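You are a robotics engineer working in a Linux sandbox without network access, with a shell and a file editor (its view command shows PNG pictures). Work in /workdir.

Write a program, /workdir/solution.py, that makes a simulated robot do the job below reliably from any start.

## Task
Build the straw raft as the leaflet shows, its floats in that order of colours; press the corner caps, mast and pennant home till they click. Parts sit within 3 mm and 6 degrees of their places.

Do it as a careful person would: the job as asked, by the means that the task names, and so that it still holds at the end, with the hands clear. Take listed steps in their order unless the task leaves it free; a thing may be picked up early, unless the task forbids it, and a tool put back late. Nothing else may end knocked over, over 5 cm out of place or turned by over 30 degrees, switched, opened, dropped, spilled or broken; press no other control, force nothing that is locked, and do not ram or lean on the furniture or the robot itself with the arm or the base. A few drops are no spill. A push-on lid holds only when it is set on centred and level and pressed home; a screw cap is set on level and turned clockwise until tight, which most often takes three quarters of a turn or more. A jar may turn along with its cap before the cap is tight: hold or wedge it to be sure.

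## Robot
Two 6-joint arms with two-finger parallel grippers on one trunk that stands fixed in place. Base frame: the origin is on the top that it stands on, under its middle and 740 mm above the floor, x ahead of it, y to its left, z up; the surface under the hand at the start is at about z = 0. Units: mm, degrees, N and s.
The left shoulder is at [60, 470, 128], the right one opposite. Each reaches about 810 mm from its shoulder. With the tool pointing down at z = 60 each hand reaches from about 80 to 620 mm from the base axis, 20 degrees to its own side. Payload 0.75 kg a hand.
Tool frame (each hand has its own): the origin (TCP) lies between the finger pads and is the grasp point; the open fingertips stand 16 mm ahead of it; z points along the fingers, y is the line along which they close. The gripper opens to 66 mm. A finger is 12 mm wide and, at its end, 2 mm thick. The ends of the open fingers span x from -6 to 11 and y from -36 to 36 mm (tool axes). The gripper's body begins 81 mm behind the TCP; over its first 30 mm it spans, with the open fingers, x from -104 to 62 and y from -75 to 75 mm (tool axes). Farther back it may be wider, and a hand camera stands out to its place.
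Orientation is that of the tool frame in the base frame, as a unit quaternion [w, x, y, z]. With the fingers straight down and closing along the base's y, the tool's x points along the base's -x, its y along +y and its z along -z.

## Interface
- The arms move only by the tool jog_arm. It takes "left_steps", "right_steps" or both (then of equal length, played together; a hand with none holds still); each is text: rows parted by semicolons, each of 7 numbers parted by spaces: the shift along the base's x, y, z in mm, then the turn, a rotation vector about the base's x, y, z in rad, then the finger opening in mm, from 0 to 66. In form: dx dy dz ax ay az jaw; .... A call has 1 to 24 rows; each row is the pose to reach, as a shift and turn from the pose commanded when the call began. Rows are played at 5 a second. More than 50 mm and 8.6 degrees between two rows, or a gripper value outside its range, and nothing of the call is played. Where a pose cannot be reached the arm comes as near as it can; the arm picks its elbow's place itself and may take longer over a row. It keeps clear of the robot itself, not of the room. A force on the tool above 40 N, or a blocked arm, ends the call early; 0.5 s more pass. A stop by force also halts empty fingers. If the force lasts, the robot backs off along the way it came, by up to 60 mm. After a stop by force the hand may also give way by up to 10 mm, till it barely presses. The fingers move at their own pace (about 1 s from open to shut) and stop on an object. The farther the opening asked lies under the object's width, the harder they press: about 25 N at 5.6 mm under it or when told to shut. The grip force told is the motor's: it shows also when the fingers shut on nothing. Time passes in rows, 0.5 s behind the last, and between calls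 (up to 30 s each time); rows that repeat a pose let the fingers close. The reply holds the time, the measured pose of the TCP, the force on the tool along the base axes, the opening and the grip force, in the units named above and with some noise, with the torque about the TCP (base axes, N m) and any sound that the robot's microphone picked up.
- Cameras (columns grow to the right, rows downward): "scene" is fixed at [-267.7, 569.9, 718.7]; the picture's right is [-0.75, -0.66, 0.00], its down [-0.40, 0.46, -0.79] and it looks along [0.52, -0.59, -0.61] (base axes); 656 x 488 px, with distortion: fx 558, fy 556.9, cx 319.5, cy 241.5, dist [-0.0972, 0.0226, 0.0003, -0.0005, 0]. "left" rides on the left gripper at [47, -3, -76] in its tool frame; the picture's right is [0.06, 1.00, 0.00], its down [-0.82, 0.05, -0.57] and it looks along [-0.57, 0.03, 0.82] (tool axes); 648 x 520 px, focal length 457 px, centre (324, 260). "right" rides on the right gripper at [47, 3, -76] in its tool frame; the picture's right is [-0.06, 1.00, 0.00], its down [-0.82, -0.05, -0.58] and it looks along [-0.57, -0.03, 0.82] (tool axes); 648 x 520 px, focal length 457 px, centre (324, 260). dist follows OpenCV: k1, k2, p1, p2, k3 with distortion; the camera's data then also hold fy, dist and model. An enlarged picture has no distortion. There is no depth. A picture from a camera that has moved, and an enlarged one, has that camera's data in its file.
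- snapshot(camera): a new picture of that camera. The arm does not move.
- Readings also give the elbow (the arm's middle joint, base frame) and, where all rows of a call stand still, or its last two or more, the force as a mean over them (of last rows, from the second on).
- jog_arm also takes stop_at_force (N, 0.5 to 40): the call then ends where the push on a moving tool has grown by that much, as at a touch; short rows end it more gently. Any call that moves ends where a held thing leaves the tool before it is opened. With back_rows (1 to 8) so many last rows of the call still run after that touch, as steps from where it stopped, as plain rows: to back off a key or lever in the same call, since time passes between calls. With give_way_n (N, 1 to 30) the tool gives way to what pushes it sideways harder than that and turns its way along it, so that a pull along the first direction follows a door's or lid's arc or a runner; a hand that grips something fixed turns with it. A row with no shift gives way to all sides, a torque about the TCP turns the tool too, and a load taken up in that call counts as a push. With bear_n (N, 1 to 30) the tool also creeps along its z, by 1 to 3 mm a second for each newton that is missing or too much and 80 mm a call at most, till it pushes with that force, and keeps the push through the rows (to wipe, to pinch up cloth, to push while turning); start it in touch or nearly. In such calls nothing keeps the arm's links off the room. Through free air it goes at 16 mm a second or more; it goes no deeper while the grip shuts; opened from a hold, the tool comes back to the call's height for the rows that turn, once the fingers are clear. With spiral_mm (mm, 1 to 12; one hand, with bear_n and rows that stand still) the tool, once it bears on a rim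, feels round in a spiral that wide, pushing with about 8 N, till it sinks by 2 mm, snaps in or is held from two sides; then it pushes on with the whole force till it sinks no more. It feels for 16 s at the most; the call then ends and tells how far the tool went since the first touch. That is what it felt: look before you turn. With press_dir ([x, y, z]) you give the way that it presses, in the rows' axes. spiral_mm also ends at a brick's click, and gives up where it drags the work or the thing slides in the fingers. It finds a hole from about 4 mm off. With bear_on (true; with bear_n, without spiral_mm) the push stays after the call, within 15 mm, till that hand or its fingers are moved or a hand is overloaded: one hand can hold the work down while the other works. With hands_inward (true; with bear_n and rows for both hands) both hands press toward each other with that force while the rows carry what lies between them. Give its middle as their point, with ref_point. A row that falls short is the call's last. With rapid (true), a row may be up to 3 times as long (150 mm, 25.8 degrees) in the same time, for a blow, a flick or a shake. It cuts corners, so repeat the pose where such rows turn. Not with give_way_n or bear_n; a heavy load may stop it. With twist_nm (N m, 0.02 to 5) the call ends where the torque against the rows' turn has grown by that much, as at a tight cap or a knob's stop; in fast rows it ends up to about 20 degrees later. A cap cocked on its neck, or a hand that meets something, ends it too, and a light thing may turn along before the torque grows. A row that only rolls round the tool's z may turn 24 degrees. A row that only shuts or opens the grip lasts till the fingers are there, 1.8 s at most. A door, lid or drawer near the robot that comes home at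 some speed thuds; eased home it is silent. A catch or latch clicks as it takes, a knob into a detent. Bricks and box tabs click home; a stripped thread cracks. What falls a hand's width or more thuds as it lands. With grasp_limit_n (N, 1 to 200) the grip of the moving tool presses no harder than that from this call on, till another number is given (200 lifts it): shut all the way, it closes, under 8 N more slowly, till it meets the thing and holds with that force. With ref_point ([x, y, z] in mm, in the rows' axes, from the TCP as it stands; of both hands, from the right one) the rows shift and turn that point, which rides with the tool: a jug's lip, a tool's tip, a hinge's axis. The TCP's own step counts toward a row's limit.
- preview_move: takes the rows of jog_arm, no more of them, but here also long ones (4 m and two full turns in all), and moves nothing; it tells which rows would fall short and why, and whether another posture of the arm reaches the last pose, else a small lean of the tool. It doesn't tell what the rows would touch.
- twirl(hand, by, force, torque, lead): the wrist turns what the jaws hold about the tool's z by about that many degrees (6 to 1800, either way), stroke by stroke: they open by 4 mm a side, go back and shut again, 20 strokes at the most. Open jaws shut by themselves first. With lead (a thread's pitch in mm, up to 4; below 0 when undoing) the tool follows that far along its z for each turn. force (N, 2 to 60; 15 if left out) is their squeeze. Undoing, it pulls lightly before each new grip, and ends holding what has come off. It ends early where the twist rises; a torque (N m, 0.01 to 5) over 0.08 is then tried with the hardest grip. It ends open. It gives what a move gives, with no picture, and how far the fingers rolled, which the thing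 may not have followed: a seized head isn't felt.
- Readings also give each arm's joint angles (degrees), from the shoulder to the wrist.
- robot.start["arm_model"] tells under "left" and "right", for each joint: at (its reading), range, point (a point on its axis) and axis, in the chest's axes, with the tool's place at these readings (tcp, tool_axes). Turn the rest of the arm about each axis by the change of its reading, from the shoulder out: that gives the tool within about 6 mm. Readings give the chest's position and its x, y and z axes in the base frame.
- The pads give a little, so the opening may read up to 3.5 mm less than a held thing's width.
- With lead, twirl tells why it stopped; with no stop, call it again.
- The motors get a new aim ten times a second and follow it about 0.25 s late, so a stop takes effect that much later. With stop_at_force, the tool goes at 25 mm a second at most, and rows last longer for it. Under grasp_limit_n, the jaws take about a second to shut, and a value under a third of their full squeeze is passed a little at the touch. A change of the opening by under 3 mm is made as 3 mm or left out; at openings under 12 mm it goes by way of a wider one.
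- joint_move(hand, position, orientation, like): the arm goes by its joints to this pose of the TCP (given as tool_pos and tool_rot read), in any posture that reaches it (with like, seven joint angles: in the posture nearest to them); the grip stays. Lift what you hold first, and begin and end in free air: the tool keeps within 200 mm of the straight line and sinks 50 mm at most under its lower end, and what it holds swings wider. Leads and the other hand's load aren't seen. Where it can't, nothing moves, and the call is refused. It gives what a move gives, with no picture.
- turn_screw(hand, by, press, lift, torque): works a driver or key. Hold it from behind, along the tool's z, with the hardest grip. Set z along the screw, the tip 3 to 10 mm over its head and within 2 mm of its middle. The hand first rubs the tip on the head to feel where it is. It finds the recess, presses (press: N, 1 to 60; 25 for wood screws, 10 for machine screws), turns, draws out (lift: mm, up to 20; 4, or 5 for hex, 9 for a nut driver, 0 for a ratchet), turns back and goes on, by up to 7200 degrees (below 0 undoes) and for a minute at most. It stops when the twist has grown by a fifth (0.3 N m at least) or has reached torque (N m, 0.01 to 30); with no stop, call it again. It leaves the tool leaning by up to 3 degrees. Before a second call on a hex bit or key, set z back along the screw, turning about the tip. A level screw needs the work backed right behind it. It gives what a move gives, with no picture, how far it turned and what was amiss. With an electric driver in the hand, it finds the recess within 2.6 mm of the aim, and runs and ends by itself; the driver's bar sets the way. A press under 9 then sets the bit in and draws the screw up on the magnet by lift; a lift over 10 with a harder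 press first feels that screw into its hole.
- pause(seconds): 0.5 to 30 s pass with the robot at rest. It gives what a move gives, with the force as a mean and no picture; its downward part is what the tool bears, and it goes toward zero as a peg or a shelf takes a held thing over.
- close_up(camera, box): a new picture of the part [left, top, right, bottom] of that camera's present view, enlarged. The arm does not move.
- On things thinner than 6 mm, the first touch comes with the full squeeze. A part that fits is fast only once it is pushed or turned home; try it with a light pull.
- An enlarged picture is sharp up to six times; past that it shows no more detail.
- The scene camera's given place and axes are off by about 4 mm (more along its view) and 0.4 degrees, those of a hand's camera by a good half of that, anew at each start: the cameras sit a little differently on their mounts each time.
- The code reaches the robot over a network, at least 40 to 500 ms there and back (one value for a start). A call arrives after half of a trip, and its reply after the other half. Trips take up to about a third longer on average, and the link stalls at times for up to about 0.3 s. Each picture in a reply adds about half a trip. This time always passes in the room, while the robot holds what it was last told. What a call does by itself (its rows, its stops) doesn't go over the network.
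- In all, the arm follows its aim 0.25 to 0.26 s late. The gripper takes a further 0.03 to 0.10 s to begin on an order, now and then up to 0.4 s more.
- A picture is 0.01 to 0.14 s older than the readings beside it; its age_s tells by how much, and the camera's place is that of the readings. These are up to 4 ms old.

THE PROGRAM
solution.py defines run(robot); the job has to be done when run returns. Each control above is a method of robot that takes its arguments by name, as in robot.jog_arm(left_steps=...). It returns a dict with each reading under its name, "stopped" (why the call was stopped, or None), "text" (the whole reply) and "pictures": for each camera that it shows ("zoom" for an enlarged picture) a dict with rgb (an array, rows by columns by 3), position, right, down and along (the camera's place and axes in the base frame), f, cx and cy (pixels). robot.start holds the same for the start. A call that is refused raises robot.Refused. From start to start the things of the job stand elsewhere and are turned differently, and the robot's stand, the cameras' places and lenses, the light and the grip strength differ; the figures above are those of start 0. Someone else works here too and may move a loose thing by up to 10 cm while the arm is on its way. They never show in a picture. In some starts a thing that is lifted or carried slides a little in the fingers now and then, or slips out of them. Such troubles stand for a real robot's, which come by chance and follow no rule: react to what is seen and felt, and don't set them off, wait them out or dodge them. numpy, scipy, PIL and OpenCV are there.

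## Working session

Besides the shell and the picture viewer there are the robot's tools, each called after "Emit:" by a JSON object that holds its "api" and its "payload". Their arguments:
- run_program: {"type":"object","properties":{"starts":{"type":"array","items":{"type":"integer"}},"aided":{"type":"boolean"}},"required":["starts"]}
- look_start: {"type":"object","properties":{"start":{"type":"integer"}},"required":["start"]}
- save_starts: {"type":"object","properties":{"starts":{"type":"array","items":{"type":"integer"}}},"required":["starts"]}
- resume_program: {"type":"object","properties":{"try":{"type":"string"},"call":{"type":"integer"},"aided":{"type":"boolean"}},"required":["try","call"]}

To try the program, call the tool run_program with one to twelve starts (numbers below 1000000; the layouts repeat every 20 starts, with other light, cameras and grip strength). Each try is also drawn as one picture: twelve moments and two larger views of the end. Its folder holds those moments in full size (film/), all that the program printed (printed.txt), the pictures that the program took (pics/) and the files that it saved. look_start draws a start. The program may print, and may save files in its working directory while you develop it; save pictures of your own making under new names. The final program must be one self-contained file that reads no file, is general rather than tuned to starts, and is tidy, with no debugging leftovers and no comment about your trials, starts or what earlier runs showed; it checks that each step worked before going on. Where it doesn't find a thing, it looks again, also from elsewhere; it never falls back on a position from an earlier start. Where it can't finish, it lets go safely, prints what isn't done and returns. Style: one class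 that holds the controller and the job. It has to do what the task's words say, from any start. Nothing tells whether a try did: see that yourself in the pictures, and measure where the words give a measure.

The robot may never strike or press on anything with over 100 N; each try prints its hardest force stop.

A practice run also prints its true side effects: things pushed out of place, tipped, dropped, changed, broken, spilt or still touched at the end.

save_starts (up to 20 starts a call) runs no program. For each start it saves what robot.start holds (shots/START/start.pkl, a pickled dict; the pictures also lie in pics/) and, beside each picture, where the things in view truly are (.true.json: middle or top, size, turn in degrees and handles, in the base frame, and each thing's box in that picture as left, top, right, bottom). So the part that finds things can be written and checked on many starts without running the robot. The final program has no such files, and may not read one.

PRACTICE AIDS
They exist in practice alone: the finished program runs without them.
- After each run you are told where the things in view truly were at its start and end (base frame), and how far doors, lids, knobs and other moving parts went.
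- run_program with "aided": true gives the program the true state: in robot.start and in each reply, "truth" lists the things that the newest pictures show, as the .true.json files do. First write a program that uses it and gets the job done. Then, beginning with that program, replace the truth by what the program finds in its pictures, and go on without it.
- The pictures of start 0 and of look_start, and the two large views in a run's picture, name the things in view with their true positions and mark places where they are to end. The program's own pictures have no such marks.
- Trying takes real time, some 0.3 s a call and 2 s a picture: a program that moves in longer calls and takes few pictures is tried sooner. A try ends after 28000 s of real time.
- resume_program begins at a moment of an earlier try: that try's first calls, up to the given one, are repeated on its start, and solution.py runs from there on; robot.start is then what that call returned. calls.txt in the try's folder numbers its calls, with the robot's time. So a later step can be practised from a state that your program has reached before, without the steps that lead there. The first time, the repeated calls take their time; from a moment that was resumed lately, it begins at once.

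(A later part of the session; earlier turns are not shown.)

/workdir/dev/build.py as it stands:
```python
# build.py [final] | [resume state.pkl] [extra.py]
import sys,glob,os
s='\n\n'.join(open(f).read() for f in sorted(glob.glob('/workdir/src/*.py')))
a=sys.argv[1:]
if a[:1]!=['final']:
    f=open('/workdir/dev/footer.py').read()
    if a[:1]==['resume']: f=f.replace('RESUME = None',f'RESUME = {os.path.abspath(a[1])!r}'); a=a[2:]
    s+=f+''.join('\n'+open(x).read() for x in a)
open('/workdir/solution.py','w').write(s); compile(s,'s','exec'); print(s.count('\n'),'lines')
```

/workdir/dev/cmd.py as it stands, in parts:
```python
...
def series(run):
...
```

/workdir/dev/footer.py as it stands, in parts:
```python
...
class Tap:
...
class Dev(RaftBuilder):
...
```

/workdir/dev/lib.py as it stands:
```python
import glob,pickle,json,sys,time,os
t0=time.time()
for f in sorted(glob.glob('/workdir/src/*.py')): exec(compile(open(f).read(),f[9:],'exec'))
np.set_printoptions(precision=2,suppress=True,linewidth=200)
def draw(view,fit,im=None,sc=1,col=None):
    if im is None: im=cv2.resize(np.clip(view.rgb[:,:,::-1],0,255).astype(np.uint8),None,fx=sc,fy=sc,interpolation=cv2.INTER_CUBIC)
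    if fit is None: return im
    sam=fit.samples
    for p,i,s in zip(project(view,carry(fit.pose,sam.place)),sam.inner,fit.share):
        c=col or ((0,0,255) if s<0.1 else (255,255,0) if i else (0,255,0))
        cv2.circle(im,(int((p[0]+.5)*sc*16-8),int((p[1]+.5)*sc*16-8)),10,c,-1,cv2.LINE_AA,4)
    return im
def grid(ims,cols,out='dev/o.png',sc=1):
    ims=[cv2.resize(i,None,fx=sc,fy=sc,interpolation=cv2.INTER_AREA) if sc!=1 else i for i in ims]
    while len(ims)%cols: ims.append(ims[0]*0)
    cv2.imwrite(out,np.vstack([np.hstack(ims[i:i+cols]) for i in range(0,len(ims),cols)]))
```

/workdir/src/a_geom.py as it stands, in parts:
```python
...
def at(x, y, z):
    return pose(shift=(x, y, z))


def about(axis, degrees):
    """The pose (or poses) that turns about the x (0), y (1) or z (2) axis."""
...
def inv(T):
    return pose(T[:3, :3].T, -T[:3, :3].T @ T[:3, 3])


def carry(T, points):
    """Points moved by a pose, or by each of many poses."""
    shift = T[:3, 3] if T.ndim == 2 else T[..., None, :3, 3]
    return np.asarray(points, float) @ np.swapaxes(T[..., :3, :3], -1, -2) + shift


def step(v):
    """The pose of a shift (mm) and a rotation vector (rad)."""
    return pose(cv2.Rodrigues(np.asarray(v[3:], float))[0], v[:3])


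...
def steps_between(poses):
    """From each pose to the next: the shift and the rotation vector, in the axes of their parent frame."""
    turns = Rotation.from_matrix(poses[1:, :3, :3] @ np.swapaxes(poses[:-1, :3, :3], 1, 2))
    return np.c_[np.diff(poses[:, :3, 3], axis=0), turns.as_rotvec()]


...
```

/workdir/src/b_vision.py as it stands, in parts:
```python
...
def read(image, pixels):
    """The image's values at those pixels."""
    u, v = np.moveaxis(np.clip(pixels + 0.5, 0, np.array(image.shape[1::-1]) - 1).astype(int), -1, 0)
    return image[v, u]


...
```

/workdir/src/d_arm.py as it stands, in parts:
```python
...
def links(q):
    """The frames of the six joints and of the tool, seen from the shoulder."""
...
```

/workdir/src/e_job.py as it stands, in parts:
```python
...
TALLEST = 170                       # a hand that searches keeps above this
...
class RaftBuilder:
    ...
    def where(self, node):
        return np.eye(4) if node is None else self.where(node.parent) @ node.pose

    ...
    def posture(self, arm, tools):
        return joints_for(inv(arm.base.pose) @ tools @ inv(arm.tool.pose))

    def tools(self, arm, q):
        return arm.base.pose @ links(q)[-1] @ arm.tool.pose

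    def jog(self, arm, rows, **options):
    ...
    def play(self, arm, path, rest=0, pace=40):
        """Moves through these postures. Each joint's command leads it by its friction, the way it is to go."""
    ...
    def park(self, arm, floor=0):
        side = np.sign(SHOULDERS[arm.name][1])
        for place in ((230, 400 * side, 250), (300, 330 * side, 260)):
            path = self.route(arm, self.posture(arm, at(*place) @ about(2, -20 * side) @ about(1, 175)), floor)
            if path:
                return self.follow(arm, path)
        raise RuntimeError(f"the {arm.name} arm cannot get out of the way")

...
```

```bash
cd /workdir && cat > dev/exp7.py <<'EOF'
FR = np.array([0.19, 0.85, 0.33, 0.12, 0.2, 0.08])
def run(robot):
    global B
    B = b = Dev(Tap(robot)); rng = np.random.default_rng(1); L, R = b.arms
    b.park(R, TALLEST)
    def nudge(change, slack):
        q0 = L.readings.copy(); P = links(np.array([q0 + L.slack * FR, q0 + change + slack * FR]))[-1]
        b.jog(L, steps_between(P)); moved = L.readings - q0
        L.slack = np.where(np.abs(moved) > (.12, .2, .3, .15, .3, .15), np.sign(moved), slack)
    def err(goal, pts, T=None):
        off = carry(b.where(L.tool) if T is None else T, pts) - carry(goal, pts); return off[:, 2].mean(), np.linalg.norm(off[:, :2], axis=1).max()
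    def glide(goal, pts, stop, gain, stride, tr):
        for k in range(20):
            left, miss = err(goal, pts); tr.append(f'{left:.0f}/{miss:.1f}')
            if left < stop: return
            now = b.where(L.tool); down = b.posture(L, at(0, 0, -stride) @ now) - L.q
            fix = b.posture(L, at(0, 0, left) @ goal) - b.posture(L, now)
            change = down + fix * (1 if miss > 1.5 else gain)
            slack = np.where(np.abs(change) > (.03, .5, .15, .1, .15, .1), np.sign(change), L.slack); slack[1] = 1 if change[1] > -.5 else -1
            nudge(change, slack)
    def arc(goal, pts, tr):
        for k in range(16):
            left, miss = err(goal, pts); e = np.eye(6) * .01
            f = lambda q: (carry(b.tools(L, q), pts) - carry(goal, pts))
            J = np.array([(f(L.q + d) - f(L.q)) / .01 for d in e]); r = f(L.q)
            drop = -r[:, 2].mean() / J[1, :, 2].mean(); ahead = (r + J[1] * drop)[:, :2]; m = np.linalg.norm(ahead, axis=1).max()
            tr.append(f'{left:.0f}/{m:.1f}')
            if left < -2: return
            change = np.zeros(6)
            if m > .5 and left > 3 and k < 9:
                use = [0, 3, 4, 5]; A = J[use][:, :, :2].reshape(4, -1).T; reg = np.diag([1.2, .5, .4, .15])
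                change[use] = np.linalg.lstsq(np.vstack([A, reg]), np.r_[-ahead.ravel(), np.zeros(4)], rcond=None)[0]
                change[np.abs(change) < .04] = 0; tr[-1] += '*'
            else: change[1] = 3.5 / -J[1, :, 2].mean()
            nudge(change, np.sign(change))
    for lean, long_ in ((10, 1), (40, 1), (35, 0)):
        G = at(400, 0, 48) @ about(2, -90 if long_ else -54) @ about(1, 180 - lean)
        pts = carry(inv(G), np.array([400, 0, 40]) + np.array([(0, 91, 0), (0, -91, 0)]) * long_)
        print('lean', lean, long_, b.posture(L, G).round())
        for k in range(12):
            b.play(L, [b.posture(L, at(*rng.uniform(-30, 30, 2), 90) @ G), b.posture(L, at(0, 0, 45) @ G), b.posture(L, at(0, 0, 28) @ G)], rest=2)
            goal = at(400, 0, 48) @ step(np.r_[rng.normal(0, 2, 2), 0, np.radians(rng.normal(0, .8, 3))]) @ at(-400, 0, -48) @ G; tr = []
            if k % 3 == 0: glide(goal, pts, -2, .5, 3, tr)
            elif k % 3 == 1: glide(goal, pts, -2, .9, 3, tr)
            else: glide(goal, pts, 14, .9, 4, tr); tr.append('|'); arc(goal, pts, tr)
            print(k % 3, ' '.join(tr))
    pickle.dump((None, B.robot.rec), open('rec.pkl', 'wb')); print('.' * 3000)
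EOF
python3 dev/build.py dev/exp7.py
```

```text
1757 lines
```

Emit:
{"api": "run_program", "payload": {"starts": [27]}}

```text
start 27: the program ran to its end; ended at 585 s after 463 calls; force stops 0; side effects: none; picture: runs/012_start27/film.png
truly, at the start (base frame, mm): red float middle [295.0, 250.0, 23.0], turned -90.0 degrees; yellow float middle [381.0, 250.0, 23.0], turned -90.0 degrees; blue float middle [252.0, 250.0, 23.0], turned -90.0 degrees; blue float middle [424.0, 250.0, 23.0], turned -90.0 degrees; yellow float middle [467.0, 250.0, 23.0], turned -90.0 degrees; red float middle [338.0, 250.0, 23.0], turned -90.0 degrees; green clamp bar middle [385.0, -155.0, 27.0], turned -90.0 degrees; green clamp bar middle [385.0, -205.0, 27.0], turned -90.0 degrees; brown deck middle [385.0, -268.0, 28.0], turned 0.0 degrees; orange life ring middle [124.0, -36.0, 6.0], turned -42.0 degrees; striped sail middle [435.0, -330.0, 54.0], turned 0.0 degrees; black corner cap middle [349.0, 129.0, 18.0], turned -176.0 degrees; black corner cap middle [196.0, -31.0, 9.0], turned -118.0 degrees; black corner cap middle [182.0, 194.0, 9.0], turned -123.0 degrees; black corner cap middle [254.0, -158.0, 18.0], turned 86.0 degrees; purple mast middle [340.0, -335.0, 84.0], turned -90.0 degrees
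truly, at the end (base frame, mm): red float middle [295.0, 250.0, 23.0], turned -90.0 degrees; yellow float middle [381.0, 250.0, 23.0], turned -90.0 degrees; blue float middle [252.0, 250.0, 23.0], turned -90.0 degrees; blue float middle [424.0, 250.0, 23.0], turned -90.0 degrees; yellow float middle [467.0, 250.0, 23.0], turned -90.0 degrees; red float middle [338.0, 250.0, 23.0], turned -90.0 degrees; green clamp bar middle [385.0, -155.0, 27.0], turned -90.0 degrees; green clamp bar middle [385.0, -205.0, 27.0], turned -90.0 degrees; brown deck middle [385.0, -268.0, 28.0], turned 0.0 degrees; orange life ring middle [124.0, -36.0, 6.0], turned -42.0 degrees; striped sail middle [435.0, -330.0, 54.0], turned 0.0 degrees; black corner cap middle [349.0, 129.0, 18.0], turned -176.0 degrees; black corner cap middle [196.0, -31.0, 9.0], turned -118.0 degrees; black corner cap middle [182.0, 194.0, 9.0], turned -123.0 degrees; black corner cap middle [254.0, -158.0, 18.0], turned 86.0 degrees; purple mast middle [340.0, -335.0, 84.0], turned -90.0 degrees
...............................................................................................................................................................................................................................................................................................................................................................................................................................................................................................................................................................................................................................................................................................................................................................................................................................................................................................................................................................................................................................................................................................................................................................................................................................................................................................................................................................................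....................................................................................................................................................................................................................................................................................................................................................................................................................................................................................................................................................................................................................................................................................................................................................................................................................................................................................................................................................................................................................................................................................................................................................................................................................
```

```bash
cd /workdir && grep -v '^\.\.\.' runs/012_start27/printed.txt
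```

```text
  1     3 park<0 right   tcp[ 232 -402  259] lean6 w66.0 f[5 2 4]
lean 10 1 [-52.  46.  54.  -6.  73.  39.]
0 19/6.5 17/0.8 13/1.2 12/0.9 7/0.8 4/1.7 3/0.6 -2/1.1 -6/1.1
1 33/1.2 27/1.7 25/1.4 20/1.0 14/1.0 12/1.1 8/1.0 6/0.5 5/0.6 4/1.1 1/1.0 -2/1.1 -8/1.7
2 30/2.9 25/3.1 20/1.7 3/1.3 | 3/1.8* 2/1.0 2/0.9 3/1.2 -1/1.6 -3/1.3
0 28/7.2 24/0.9 18/1.8 16/0.9 10/0.2 10/0.2 8/0.8 5/0.4 3/0.7 -2/1.2 -4/0.7
1 30/6.9 25/1.6 18/2.6 17/1.3 17/0.6 14/1.5 12/0.8 9/1.0 6/1.0 3/0.5 -3/1.8
2 26/3.6 25/1.9 15/2.6 14/1.7 10/0.6 | 10/1.0* 10/0.7* 10/0.8* 10/0.4 7/1.0* 9/1.4* 10/1.1* 9/0.7* 9/0.7* 9/0.5 5/0.4 -2/1.0 -3/0.6
0 26/6.2 26/3.8 22/2.4 17/2.3 15/0.6 13/0.5 4/3.3 3/1.3 2/0.7 -1/1.3 -4/1.4
1 29/3.7 25/1.5 19/1.0 17/1.1 15/1.5 10/1.1 6/1.1 7/3.2 -1/2.0 -1/2.2 -7/1.9
2 29/6.0 27/7.9 22/3.2 17/3.1 14/2.7 3/2.9 | 3/3.4 3/3.8 3/2.8 -0/3.2 -2/3.1
0 27/3.8 26/0.9 23/0.8 18/0.4 17/0.1 14/0.6 10/0.6 4/2.0 1/2.0 1/1.9 -5/2.0
1 30/5.1 29/2.7 25/1.5 21/0.7 11/2.6 -1/3.2 -6/0.4
2 33/2.2 27/2.3 23/2.2 18/1.4 11/0.4 | 11/1.9* 13/0.6* 12/0.4 9/1.2* 9/0.6* 8/1.4* 8/0.5* 8/1.0* 8/0.9* 8/0.9 9/0.8 5/1.0 -3/1.5
lean 40 1 [-45.  34.  84. -45.  40.  74.]
0 26/2.3 23/2.0 21/0.6 18/1.6 16/0.8 13/1.4 8/1.9 6/2.0 4/1.0 2/0.7 -0/0.9 -3/0.6
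1 26/2.6 23/2.5 20/1.8 16/0.9 15/1.5 12/1.3 10/1.7 7/1.0 1/1.2 -0/0.5 -2/0.7
2 30/1.7 25/0.8 21/0.7 17/2.3 13/0.5 | 13/1.8* 13/0.9* 13/1.0* 12/2.0* 14/2.3* 13/1.1* 13/1.1* 13/0.7* 13/1.3* 13/4.9 9/5.2 7/4.7 3/5.3 2/4.7 -5/4.9
0 27/8.2 24/4.5 21/2.5 18/0.4 17/1.6 13/0.6 9/1.1 7/1.6 3/2.1 -0/1.0 -2/2.4
1 29/4.8 25/1.1 23/2.4 20/1.1 18/0.7 14/0.7 9/0.8 8/1.2 4/1.1 0/1.2 -1/1.2 -6/0.7
2 27/7.8 24/1.1 20/0.9 17/1.7 12/0.5 | 12/1.8* 13/1.3* 13/2.1* 13/2.5* 13/1.3* 13/0.8* 13/0.8* 14/0.3 10/1.0* 9/1.5 7/1.2 -0/1.9 -4/2.7
0 32/2.3 27/1.3 27/1.4 24/0.4 20/0.8 18/1.2 14/1.1 10/0.9 8/0.5 2/1.3 0/1.1 -2/1.2
1 30/1.7 24/2.3 22/0.8 19/0.5 17/1.5 11/2.0 9/1.7 7/1.6 4/1.1 1/2.1 -2/0.7 -5/1.2
2 26/1.6 21/0.7 18/0.6 16/0.5 12/2.2 | 12/3.2* 12/1.3* 13/1.2* 12/0.5 11/1.9* 11/1.7* 11/0.4 6/0.4 2/1.5 -1/1.4 -6/1.6
0 27/2.4 25/0.7 23/1.1 19/0.8 18/1.0 14/0.6 12/0.5 7/0.9 6/1.6 3/1.1 0/2.0 -6/1.1
1 33/3.7 28/3.3 25/2.6 22/0.7 19/1.4 17/1.8 10/1.4 8/1.6 5/0.4 2/0.8 0/1.1 -3/1.3
2 29/6.3 22/5.3 20/3.1 16/2.0 12/0.5 | 12/1.3* 11/1.3* 13/0.9* 13/1.4* 13/0.9* 12/1.2* 13/0.7* 13/1.2* 13/1.3* 13/0.6 12/0.3 5/1.4 3/1.1 0/1.2 -2/0.6
lean 35 0 [-54.  30.  89.   0.  26.  -0.]
0 23/1.1 20/1.3 18/2.6 14/2.8 10/1.0 8/1.6 8/1.9 3/0.2 1/1.3 -1/0.9 -4/1.1
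1 27/6.9 24/4.5 20/2.6 17/1.1 15/0.5 12/0.7 8/1.5 2/2.1 2/2.5 -1/0.9 -2/0.3
2 29/3.7 24/4.1 20/1.2 16/0.6 12/1.1 | 12/1.3* 10/1.1* 12/1.2* 10/1.1* 12/1.5* 12/2.3* 12/0.4 11/0.9* 10/0.1 6/1.3 2/1.1 -2/0.8
0 29/1.4 26/1.6 24/2.3 22/0.9 19/0.6 17/0.5 14/0.5 10/0.7 6/1.6 3/1.2 -0/1.7 -3/1.6
1 28/8.0 28/3.1 22/3.0 20/2.8 16/2.1 14/1.6 12/0.1 6/1.1 4/0.9 2/0.9 -0/0.3 -4/0.9
2 27/2.2 21/1.0 18/1.5 14/1.3 | 14/2.9* 16/2.4* 16/0.9* 16/0.8* 16/0.3 13/0.3 10/1.2* 9/1.8* 10/1.1* 9/1.1 8/0.5 6/0.3 2/0.3 -2/0.8
0 26/1.9 23/3.7 18/4.2 17/2.7 14/1.8 11/1.3 9/1.7 5/1.2 2/0.3 -0/1.2 -3/1.6
1 27/6.0 23/2.4 21/1.4 19/0.1 15/1.0 12/0.7 10/0.4 7/0.2 5/1.7 0/1.3 -1/1.3 -4/1.4
2 27/1.7 22/1.1 19/0.6 16/0.5 11/0.9 | 11/1.4* 11/1.5* 12/0.9* 13/0.9* 13/1.8* 13/1.5* 13/0.5* 13/0.7* 13/0.4 8/0.8 7/1.1 2/0.7 -0/0.5 -4/0.7
0 26/4.7 24/0.7 20/0.9 17/0.6 14/2.0 11/0.8 9/0.6 5/1.3 2/1.0 -1/1.0 -4/0.5
1 29/2.8 24/0.8 22/1.7 20/0.9 17/0.6 13/0.4 9/0.6 7/1.2 4/1.1 1/0.9 -4/1.6
2 31/3.1 26/1.3 21/1.0 16/0.4 14/1.8 | 14/1.0* 12/1.3* 13/1.6* 15/1.2* 14/1.0* 12/2.5* 14/1.0* 14/0.6* 15/0.6* 15/0.6 10/0.6 6/0.1 4/0.9 -0/1.2 -2/0.8
```

```bash
cd /workdir && cat > /tmp/a.py <<'EOF'
import sys; sys.argv=['x']
exec(open('dev/cmd.py').read())
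S=[s for s in series('012') if s.h=='left']
J=lambda s:np.array(s.r['left_joint angles'])[[0,1,3,4,5,6]]*[-1,1,1,-1,1,-1]
f=lambda v:' '.join(f'{x:5.2f}' for x in v); g=lambda v:' '.join(f'{x:4.1f}' for x in v)
big=[i for i,s in enumerate(S) if len(s.cs)>1]
for t in (26,24):
  for i in range(big[t]+1,big[t+1]):
    s=S[i]; print(s.n,'dc',f(s.cs[-1]-s.c0),'| dq',g(J(s)-J(S[i-1])),'| c-q',f(s.cs[-1]-J(s)), '| t %.1f'%(s.r['t']-S[i-1].r['t']))
  print()
EOF
python3 /tmp/a.py
```

```text
326 dc -0.67  1.26 -3.05 -0.88  4.13  1.92 | dq -0.7  1.3 -2.4 -0.5  4.0  1.3 | c-q -0.42  0.39 -0.63  1.85 -0.16 -1.77 | t 1.3
327 dc  0.81  0.31  1.08 -0.09 -1.46  0.38 | dq  0.5  0.3  0.4 -0.2 -1.1  0.5 | c-q -0.12  0.40  0.05  1.96 -0.52 -1.89 | t 1.1
328 dc -0.48  0.33  0.26  0.02 -0.59  0.01 | dq  0.0  0.3  0.2 -0.4 -0.3  0.4 | c-q -0.59  0.44  0.11  2.37 -0.81 -2.28 | t 1.1
329 dc -0.07  0.33  0.38  0.78 -0.93 -0.69 | dq -0.2  0.5  0.2  0.9 -0.9 -0.8 | c-q -0.47  0.26  0.29  2.26 -0.84 -2.17 | t 1.3
330 dc  0.45 -0.81 -0.37  0.11 -0.30  0.05 | dq  0.1  0.0  0.4  0.0 -0.7  0.4 | c-q -0.11 -0.55 -0.48  2.37 -0.44 -2.52 | t 1.1
331 dc -0.44  0.02 -0.35 -0.27 -0.25 -0.12 | dq  0.0  0.0 -0.1 -0.2 -0.5  0.0 | c-q -0.55 -0.53 -0.73  2.31 -0.19 -2.64 | t 1.1
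332 dc -0.04 -0.01  0.01 -0.11  0.76  0.07 | dq -0.1  0.0  0.0  0.0  0.8 -0.2 | c-q -0.49 -0.54 -0.73  2.20 -0.22 -2.37 | t 1.4
333 dc  0.19  0.01 -0.01 -0.07 -0.75  0.02 | dq  0.1  0.0  0.0 -0.4 -0.7  0.4 | c-q -0.40 -0.53 -0.74  2.53 -0.28 -2.75 | t 1.2
334 dc  0.28 -0.01  0.01  0.26  0.71  0.13 | dq  0.2 -0.1  0.0  0.3  0.2 -0.3 | c-q -0.32 -0.44 -0.73  2.50  0.23 -2.32 | t 1.1
335 dc -0.56  0.00 -0.01 -0.43  0.19 -0.09 | dq -0.1  0.0  0.0 -0.4  0.0  0.3 | c-q -0.78 -0.44 -0.73  2.46  0.42 -2.71 | t 1.1
336 dc  0.19  1.15  0.05  0.12 -0.21 -0.09 | dq -0.1  0.1  0.0 -0.3  0.1  0.2 | c-q -0.49  0.62 -0.68  2.88  0.11 -3.00 | t 1.1
337 dc  0.26 -0.83 -0.02  0.21  0.00 -0.01 | dq  0.0  0.0  0.0  0.5  0.0 -0.5 | c-q -0.23 -0.21 -0.70  2.59  0.11 -2.51 | t 1.1
338 dc -0.19  1.16  0.04 -0.14 -0.01  0.09 | dq  0.1  0.4  0.0  0.5  0.0 -0.3 | c-q -0.52  0.55 -0.67  1.95  0.11 -2.12 | t 1.1
339 dc -0.00  0.33  0.01 -0.12 -0.00 -0.00 | dq  0.0  0.4  0.0 -0.1  0.0 -0.1 | c-q -0.52  0.48 -0.65  1.93  0.10 -2.02 | t 1.1
340 dc  0.00  0.33  0.01 -0.01 -0.00  0.00 | dq  0.0  0.5  0.0 -0.2  0.0  0.0 | c-q -0.52  0.32 -0.64  2.13  0.10 -2.01 | t 1.1

304 dc  0.48  0.14  0.60 -0.57 -1.25  0.39 | dq  0.2  0.1  0.6 -0.3 -1.0  0.5 | c-q -0.26  0.23 -0.18  2.19 -0.28 -2.46 | t 1.1
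305 dc -0.01  0.21  0.38 -0.14 -0.88 -0.10 | dq  0.0  0.0  0.6  0.3 -0.9 -0.6 | c-q -0.27  0.44 -0.40  1.75 -0.26 -1.96 | t 1.1
306 dc -0.43  0.47 -0.05 -0.91 -0.73  0.75 | dq -0.3  0.3  0.3 -0.9 -0.9  0.7 | c-q -0.40  0.61 -0.75  1.74 -0.09 -1.91 | t 1.2
307 dc  0.62  0.39 -0.02  0.37 -0.37  0.00 | dq  0.4  0.6 -0.1 -0.5 -0.4  0.6 | c-q -0.18  0.40 -0.67  2.61 -0.06 -2.50 | t 1.2
308 dc -0.44  0.26  0.23  0.41 -0.58 -0.11 | dq  0.0  0.2  0.0  0.6 -0.3  0.1 | c-q -0.62  0.45 -0.44  2.43 -0.35 -2.71 | t 1.1
309 dc -0.14  0.15  0.42 -0.24 -0.69 -0.85 | dq -0.1  0.1  0.1 -0.9 -0.6 -0.2 | c-q -0.66  0.51 -0.12  3.08 -0.44 -3.36 | t 1.1
310 dc -0.03  0.05  0.44  0.92 -0.21 -0.19 | dq  0.0  0.2  0.5  1.0 -0.5 -0.4 | c-q -0.69  0.36 -0.18  3.01 -0.15 -3.15 | t 1.1
311 dc  0.41  0.28  0.11 -0.40 -0.31  0.22 | dq  0.2  0.2  0.2 -0.5 -0.2  0.5 | c-q -0.48  0.44 -0.27  3.11 -0.26 -3.43 | t 1.1
312 dc -0.47  0.29  0.16  0.47 -0.47 -0.42 | dq -0.2  0.2  0.2  0.7 -0.5 -0.9 | c-q -0.75  0.53 -0.31  2.88 -0.23 -2.95 | t 1.2
313 dc -0.01  0.32  0.07 -0.38 -0.36  0.30 | dq -0.1  0.2  0.2 -0.7 -0.3  1.0 | c-q -0.66  0.65 -0.44  3.20 -0.29 -3.65 | t 1.1
```

```bash
cd /workdir && cat > dev/exp8.py <<'EOF'
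def run(robot):
    global B
    B = b = Dev(Tap(robot)); rng = np.random.default_rng(1); L, R = b.arms
    b.park(R, TALLEST); A = about(2, -54)[:3, :3]
    for lean, x, y in ((10, 400, 0), (20, 340, 30)):
        G = at(x, y, 50) @ about(2, -90) @ about(1, 180 - lean)
        print('lean', lean, b.posture(L, G).round())
        for k in range(12):
            b.play(L, [b.posture(L, at(*rng.uniform(-30, 30, 2), 90) @ G), b.posture(L, at(0, 0, 55) @ G), b.posture(L, at(0, 0, 42) @ G)], rest=2)
            goal = at(*rng.normal(0, 2, 2), 0) @ G; tr = []
            for _ in range(2): b.play(L, [b.posture(L, at(0, 0, b.where(L.tool)[2, 3] - 55) @ goal)])
            for n in range(14):
                e = (b.where(L.tool) - goal)[:3, 3]; r = e @ A; tr.append(f'{e[2]:.0f}:{r[0]:.1f},{r[1]:.1f}')
                if e[2] < 3: break
                gain = (0, .5, .9, 0)[k % 4]; d = np.r_[-gain * e[:2], -2.5, 0, 0, 0]
                b.jog(L, [d] if k % 4 < 3 else [d * t for t in np.arange(1, 7) / 6])
            print(k % 4, ' '.join(tr))
    pickle.dump((None, B.robot.rec), open('rec.pkl', 'wb')); print(' ' * 3000)
EOF
python3 dev/build.py dev/exp8.py
```

```text
1728 lines
```

Emit:
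{"api": "run_program", "payload": {"starts": [27]}}

```text
start 27: the program ran to its end; ended at 518 s after 358 calls; force stops 0; side effects: none; picture: runs/013_start27/film.png
truly, at the start (base frame, mm): red float middle [295.0, 250.0, 23.0], turned -90.0 degrees; yellow float middle [381.0, 250.0, 23.0], turned -90.0 degrees; blue float middle [252.0, 250.0, 23.0], turned -90.0 degrees; blue float middle [424.0, 250.0, 23.0], turned -90.0 degrees; yellow float middle [467.0, 250.0, 23.0], turned -90.0 degrees; red float middle [338.0, 250.0, 23.0], turned -90.0 degrees; green clamp bar middle [385.0, -155.0, 27.0], turned -90.0 degrees; green clamp bar middle [385.0, -205.0, 27.0], turned -90.0 degrees; brown deck middle [385.0, -268.0, 28.0], turned 0.0 degrees; orange life ring middle [124.0, -36.0, 6.0], turned -42.0 degrees; striped sail middle [435.0, -330.0, 54.0], turned 0.0 degrees; black corner cap middle [349.0, 129.0, 18.0], turned -176.0 degrees; black corner cap middle [196.0, -31.0, 9.0], turned -118.0 degrees; black corner cap middle [182.0, 194.0, 9.0], turned -123.0 degrees; black corner cap middle [254.0, -158.0, 18.0], turned 86.0 degrees; purple mast middle [340.0, -335.0, 84.0], turned -90.0 degrees
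truly, at the end (base frame, mm): red float middle [295.0, 250.0, 23.0], turned -90.0 degrees; yellow float middle [381.0, 250.0, 23.0], turned -90.0 degrees; blue float middle [252.0, 250.0, 23.0], turned -90.0 degrees; blue float middle [424.0, 250.0, 23.0], turned -90.0 degrees; yellow float middle [467.0, 250.0, 23.0], turned -90.0 degrees; red float middle [338.0, 250.0, 23.0], turned -90.0 degrees; green clamp bar middle [385.0, -155.0, 27.0], turned -90.0 degrees; green clamp bar middle [385.0, -205.0, 27.0], turned -90.0 degrees; brown deck middle [385.0, -268.0, 28.0], turned 0.0 degrees; orange life ring middle [124.0, -36.0, 6.0], turned -42.0 degrees; striped sail middle [435.0, -330.0, 54.0], turned 0.0 degrees; black corner cap middle [349.0, 129.0, 18.0], turned -176.0 degrees; black corner cap middle [196.0, -31.0, 9.0], turned -118.0 degrees; black corner cap middle [182.0, 194.0, 9.0], turned -123.0 degrees; black corner cap middle [254.0, -158.0, 18.0], turned 86.0 degrees; purple mast middle [340.0, -335.0, 84.0], turned -90.0 degrees
```

```bash
cd /workdir && grep -v '^   ' runs/013_start27/printed.txt | sort -s -k1,1 | sed 's/0\././g'
```

```text
  1     3 park<0 right   tcp[ 232 -402  259] lean6 w66.0 f[5 2 4]
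0 23:2.0,.1 22:2.0,-.0 21:2.2,.0 18:1.7,.2 17:1.7,.0 15:1.8,.2 15:2.3,.2 13:2.3,.2 9:.9,.4 7:.8,.3 5:.8,.3 5:1.3,.3 4:2.0,.4 1:1.1,.5
0 21:1.6,.2 20:1.3,.6 18:1.1,.7 18:1.6,.7 15:1.3,1.0 12:.2,1.2 10:.1,1.2 9:.8,2.3 9:1.2,2.5 7:1.3,2.2 5:.8,2.3 4:1.3,2.3 1:.4,2.4
0 15:.3,-2.0 13:.3,-2.3 11:.1,-2.4 9:-.2,-2.3 9:.5,-2.4 7:.9,-2.1 4:.2,-2.3 4:.7,-2.3 0:.3,-2.1
0 35:-.4,1.2 33:.1,.8 31:.1,1.2 29:.1,1.3 26:.5,1.4 23:.2,1.4 21:.4,1.2 17:-.2,1.4 15:.5,1.5 13:-.4,1.6 10:.1,1.6 7:-1.1,1.5 5:-.9,1.4 3:-.6,1.6
0 30:-1.1,-.3 29:-.5,-.3 28:-.8,-.6 24:-.8,-.9 22:-.2,-.8 19:-.3,-1.2 18:-.1,-1.5 15:-.4,-1.5 12:-.7,-1.4 9:-.2,-1.4 8:-.7,-1.8 5:-.9,-1.8 2:-.5,-2.0
0 20:.3,-1.5 16:.1,-2.0 14:.6,-2.1 12:1.5,-1.8 10:2.7,-1.5 7:1.8,-1.7 5:1.9,-1.6 2:1.6,-1.4
1 23:-1.1,1.8 23:-.1,2.1 20:-.7,2.1 19:-.8,1.8 19:-.2,.5 19:.5,.4 17:.3,-.6 15:.4,-.6 13:.2,-.7 11:.3,-.6 9:.2,-.5 7:.1,-.5 7:.6,-.5 5:.4,-.6
1 20:-.1,-3.1 20:-.1,-3.4 20:.2,-3.6 20:1.5,-1.5 16:.5,.9 15:1.1,1.0 12:.6,1.0 8:-1.0,1.2 8:-.5,1.2 8:-.1,1.1 7:.8,1.3 2:-1.0,1.1
1 27:.7,1.2 27:1.4,1.5 24:1.3,1.7 20:.4,1.5 16:-.7,1.6 14:-1.1,1.7 11:-1.5,1.3 10:-.5,-.1 7:.4,-.2 7:1.5,-.1 3:.7,-.4 -1:-.4,-.1
1 34:-.5,1.1 31:-.4,1.0 27:.0,1.1 25:-.3,1.4 22:.3,1.3 19:.7,1.2 16:.2,.4 13:.0,.2 11:.2,.1 9:-.8,.1 6:-1.0,-.3 4:-1.0,-.3 0:-.7,-.4
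1 32:.6,-1.7 29:.2,-2.0 26:-.2,-1.9 24:.2,-.9 22:-.3,-.4 19:.2,-.3 17:.2,-.2 14:.3,-.1 12:-.1,.3 9:-.3,.7 6:-.0,.7 4:.2,.8 1:.8,.8
1 32:-.6,.3 30:-.4,.7 26:-1.0,.9 25:-.7,1.1 22:.2,1.3 19:.0,1.4 17:-.2,-.1 15:.0,-.3 12:-.2,-.8 10:-.6,-.7 7:-.5,-.8 4:.2,-1.0 2:.5,-.8
2 18:-.6,.9 17:.2,1.3 15:-.1,1.5 12:-.4,.3 12:.1,.1 8:-.8,.1 8:-.5,.2 9:1.1,.3 5:.5,.0 4:.1,-.0 1:-.6,-.1
2 23:1.3,-2.2 19:-.4,-2.4 18:.3,-.4 16:-.8,-.2 16:-.0,-.2 15:1.0,-.1 11:-.7,-.2 9:-.8,.7 9:-.5,.8 9:.2,.8 8:1.1,.9 4:-.1,1.0 2:-.2,1.0
2 32:-.7,-3.8 32:-.3,-3.2 32:.5,.3 29:-.6,.3 27:-1.1,.3 27:-.1,.8 27:1.0,.6 22:-.4,.7 22:-.2,.7 19:-.3,.8 17:.0,.9 17:.4,1.0 15:.1,.2 15:1.2,.1
2 34:1.3,-.2 30:.9,.6 28:.1,.6 24:-.1,1.0 22:-.2,.7 20:.2,.8 18:.4,-.6 15:.4,-1.1 13:.0,-1.3 10:-.1,-1.3 8:-.9,-.7 4:-.9,.2 1:-.7,.2
2 34:-.6,.7 30:-1.0,-.5 27:-.7,-1.0 24:.5,-.9 22:-.1,-.9 18:.3,-.5 17:.8,-.4 14:-.4,-.1 12:-.4,.1 9:-.4,.0 8:-.1,-.1 6:-.7,.1 3:-.2,.1 -0:.7,.4
2 32:.2,.8 29:-.7,.7 26:-.1,.6 24:-.5,.2 21:-.6,.1 19:.4,-.1 17:1.3,.1 14:-.1,-.9 12:-.0,-1.0 10:-.0,-1.1 6:-.2,-1.2 4:.4,.0 2:-.1,.3
3 22:.8,1.4 22:.7,1.4 19:-.3,1.6 17:-.6,1.6 16:-.5,1.7 15:-.8,1.9 14:.0,1.9 13:-.3,2.0 12:.2,2.4 11:.3,2.1 9:.4,2.1 7:-.2,2.5 5:-.8,2.4 4:.5,2.3
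3 21:-1.5,-.1 22:-1.1,-.5 21:.1,-2.0 19:-.2,-2.0 17:-.6,-1.7 14:-1.4,-1.9 15:-.4,-2.3 13:-.8,-2.5 11:-.7,-2.5 9:-.7,-2.4 8:-.6,-2.5 7:-.7,-2.3 6:-.1,-2.4 4:-.2,-2.5
3 21:-.8,-3.1 17:-.5,-3.6 15:-.7,-3.4 10:-1.8,-3.3 9:-1.6,-3.4 6:-.5,-3.1 6:-.2,-3.1 5:-.3,-3.0 1:-1.3,-3.1
3 34:-1.4,.2 30:-1.5,.8 26:-1.9,.6 25:-.8,1.0 24:-1.2,1.0 21:-1.8,1.0 18:-1.7,1.0 16:-.6,1.0 14:-1.2,1.0 11:-1.3,1.2 8:-1.3,1.2 7:-.8,1.3 4:-1.4,1.2 1:-1.4,1.3
3 34:-.3,-.4 30:-2.0,-.5 31:-1.9,-1.4 30:-1.4,-1.1 30:-.7,-1.0 29:-1.0,-1.2 27:-.7,-1.1 26:-1.1,-1.6 25:-.7,-1.5 23:-.6,-1.5 21:-.8,-1.4 18:-.4,-1.7 16:-.5,-1.4 13:-1.8,-1.4
3 34:-.3,-.0 29:-.1,.2 26:-.1,-.0 25:.1,-.2 22:.3,-.1 18:-.3,-.1 16:.2,.5 14:.7,.5 12:.4,.9 8:-.5,.7 8:.3,.6 5:.3,.7 2:.2,.6
lean 10 [-52.  46.  54.  -6.  73.  39.]
lean 20 [-53.  28.  87. -16.  5.  46.]
```

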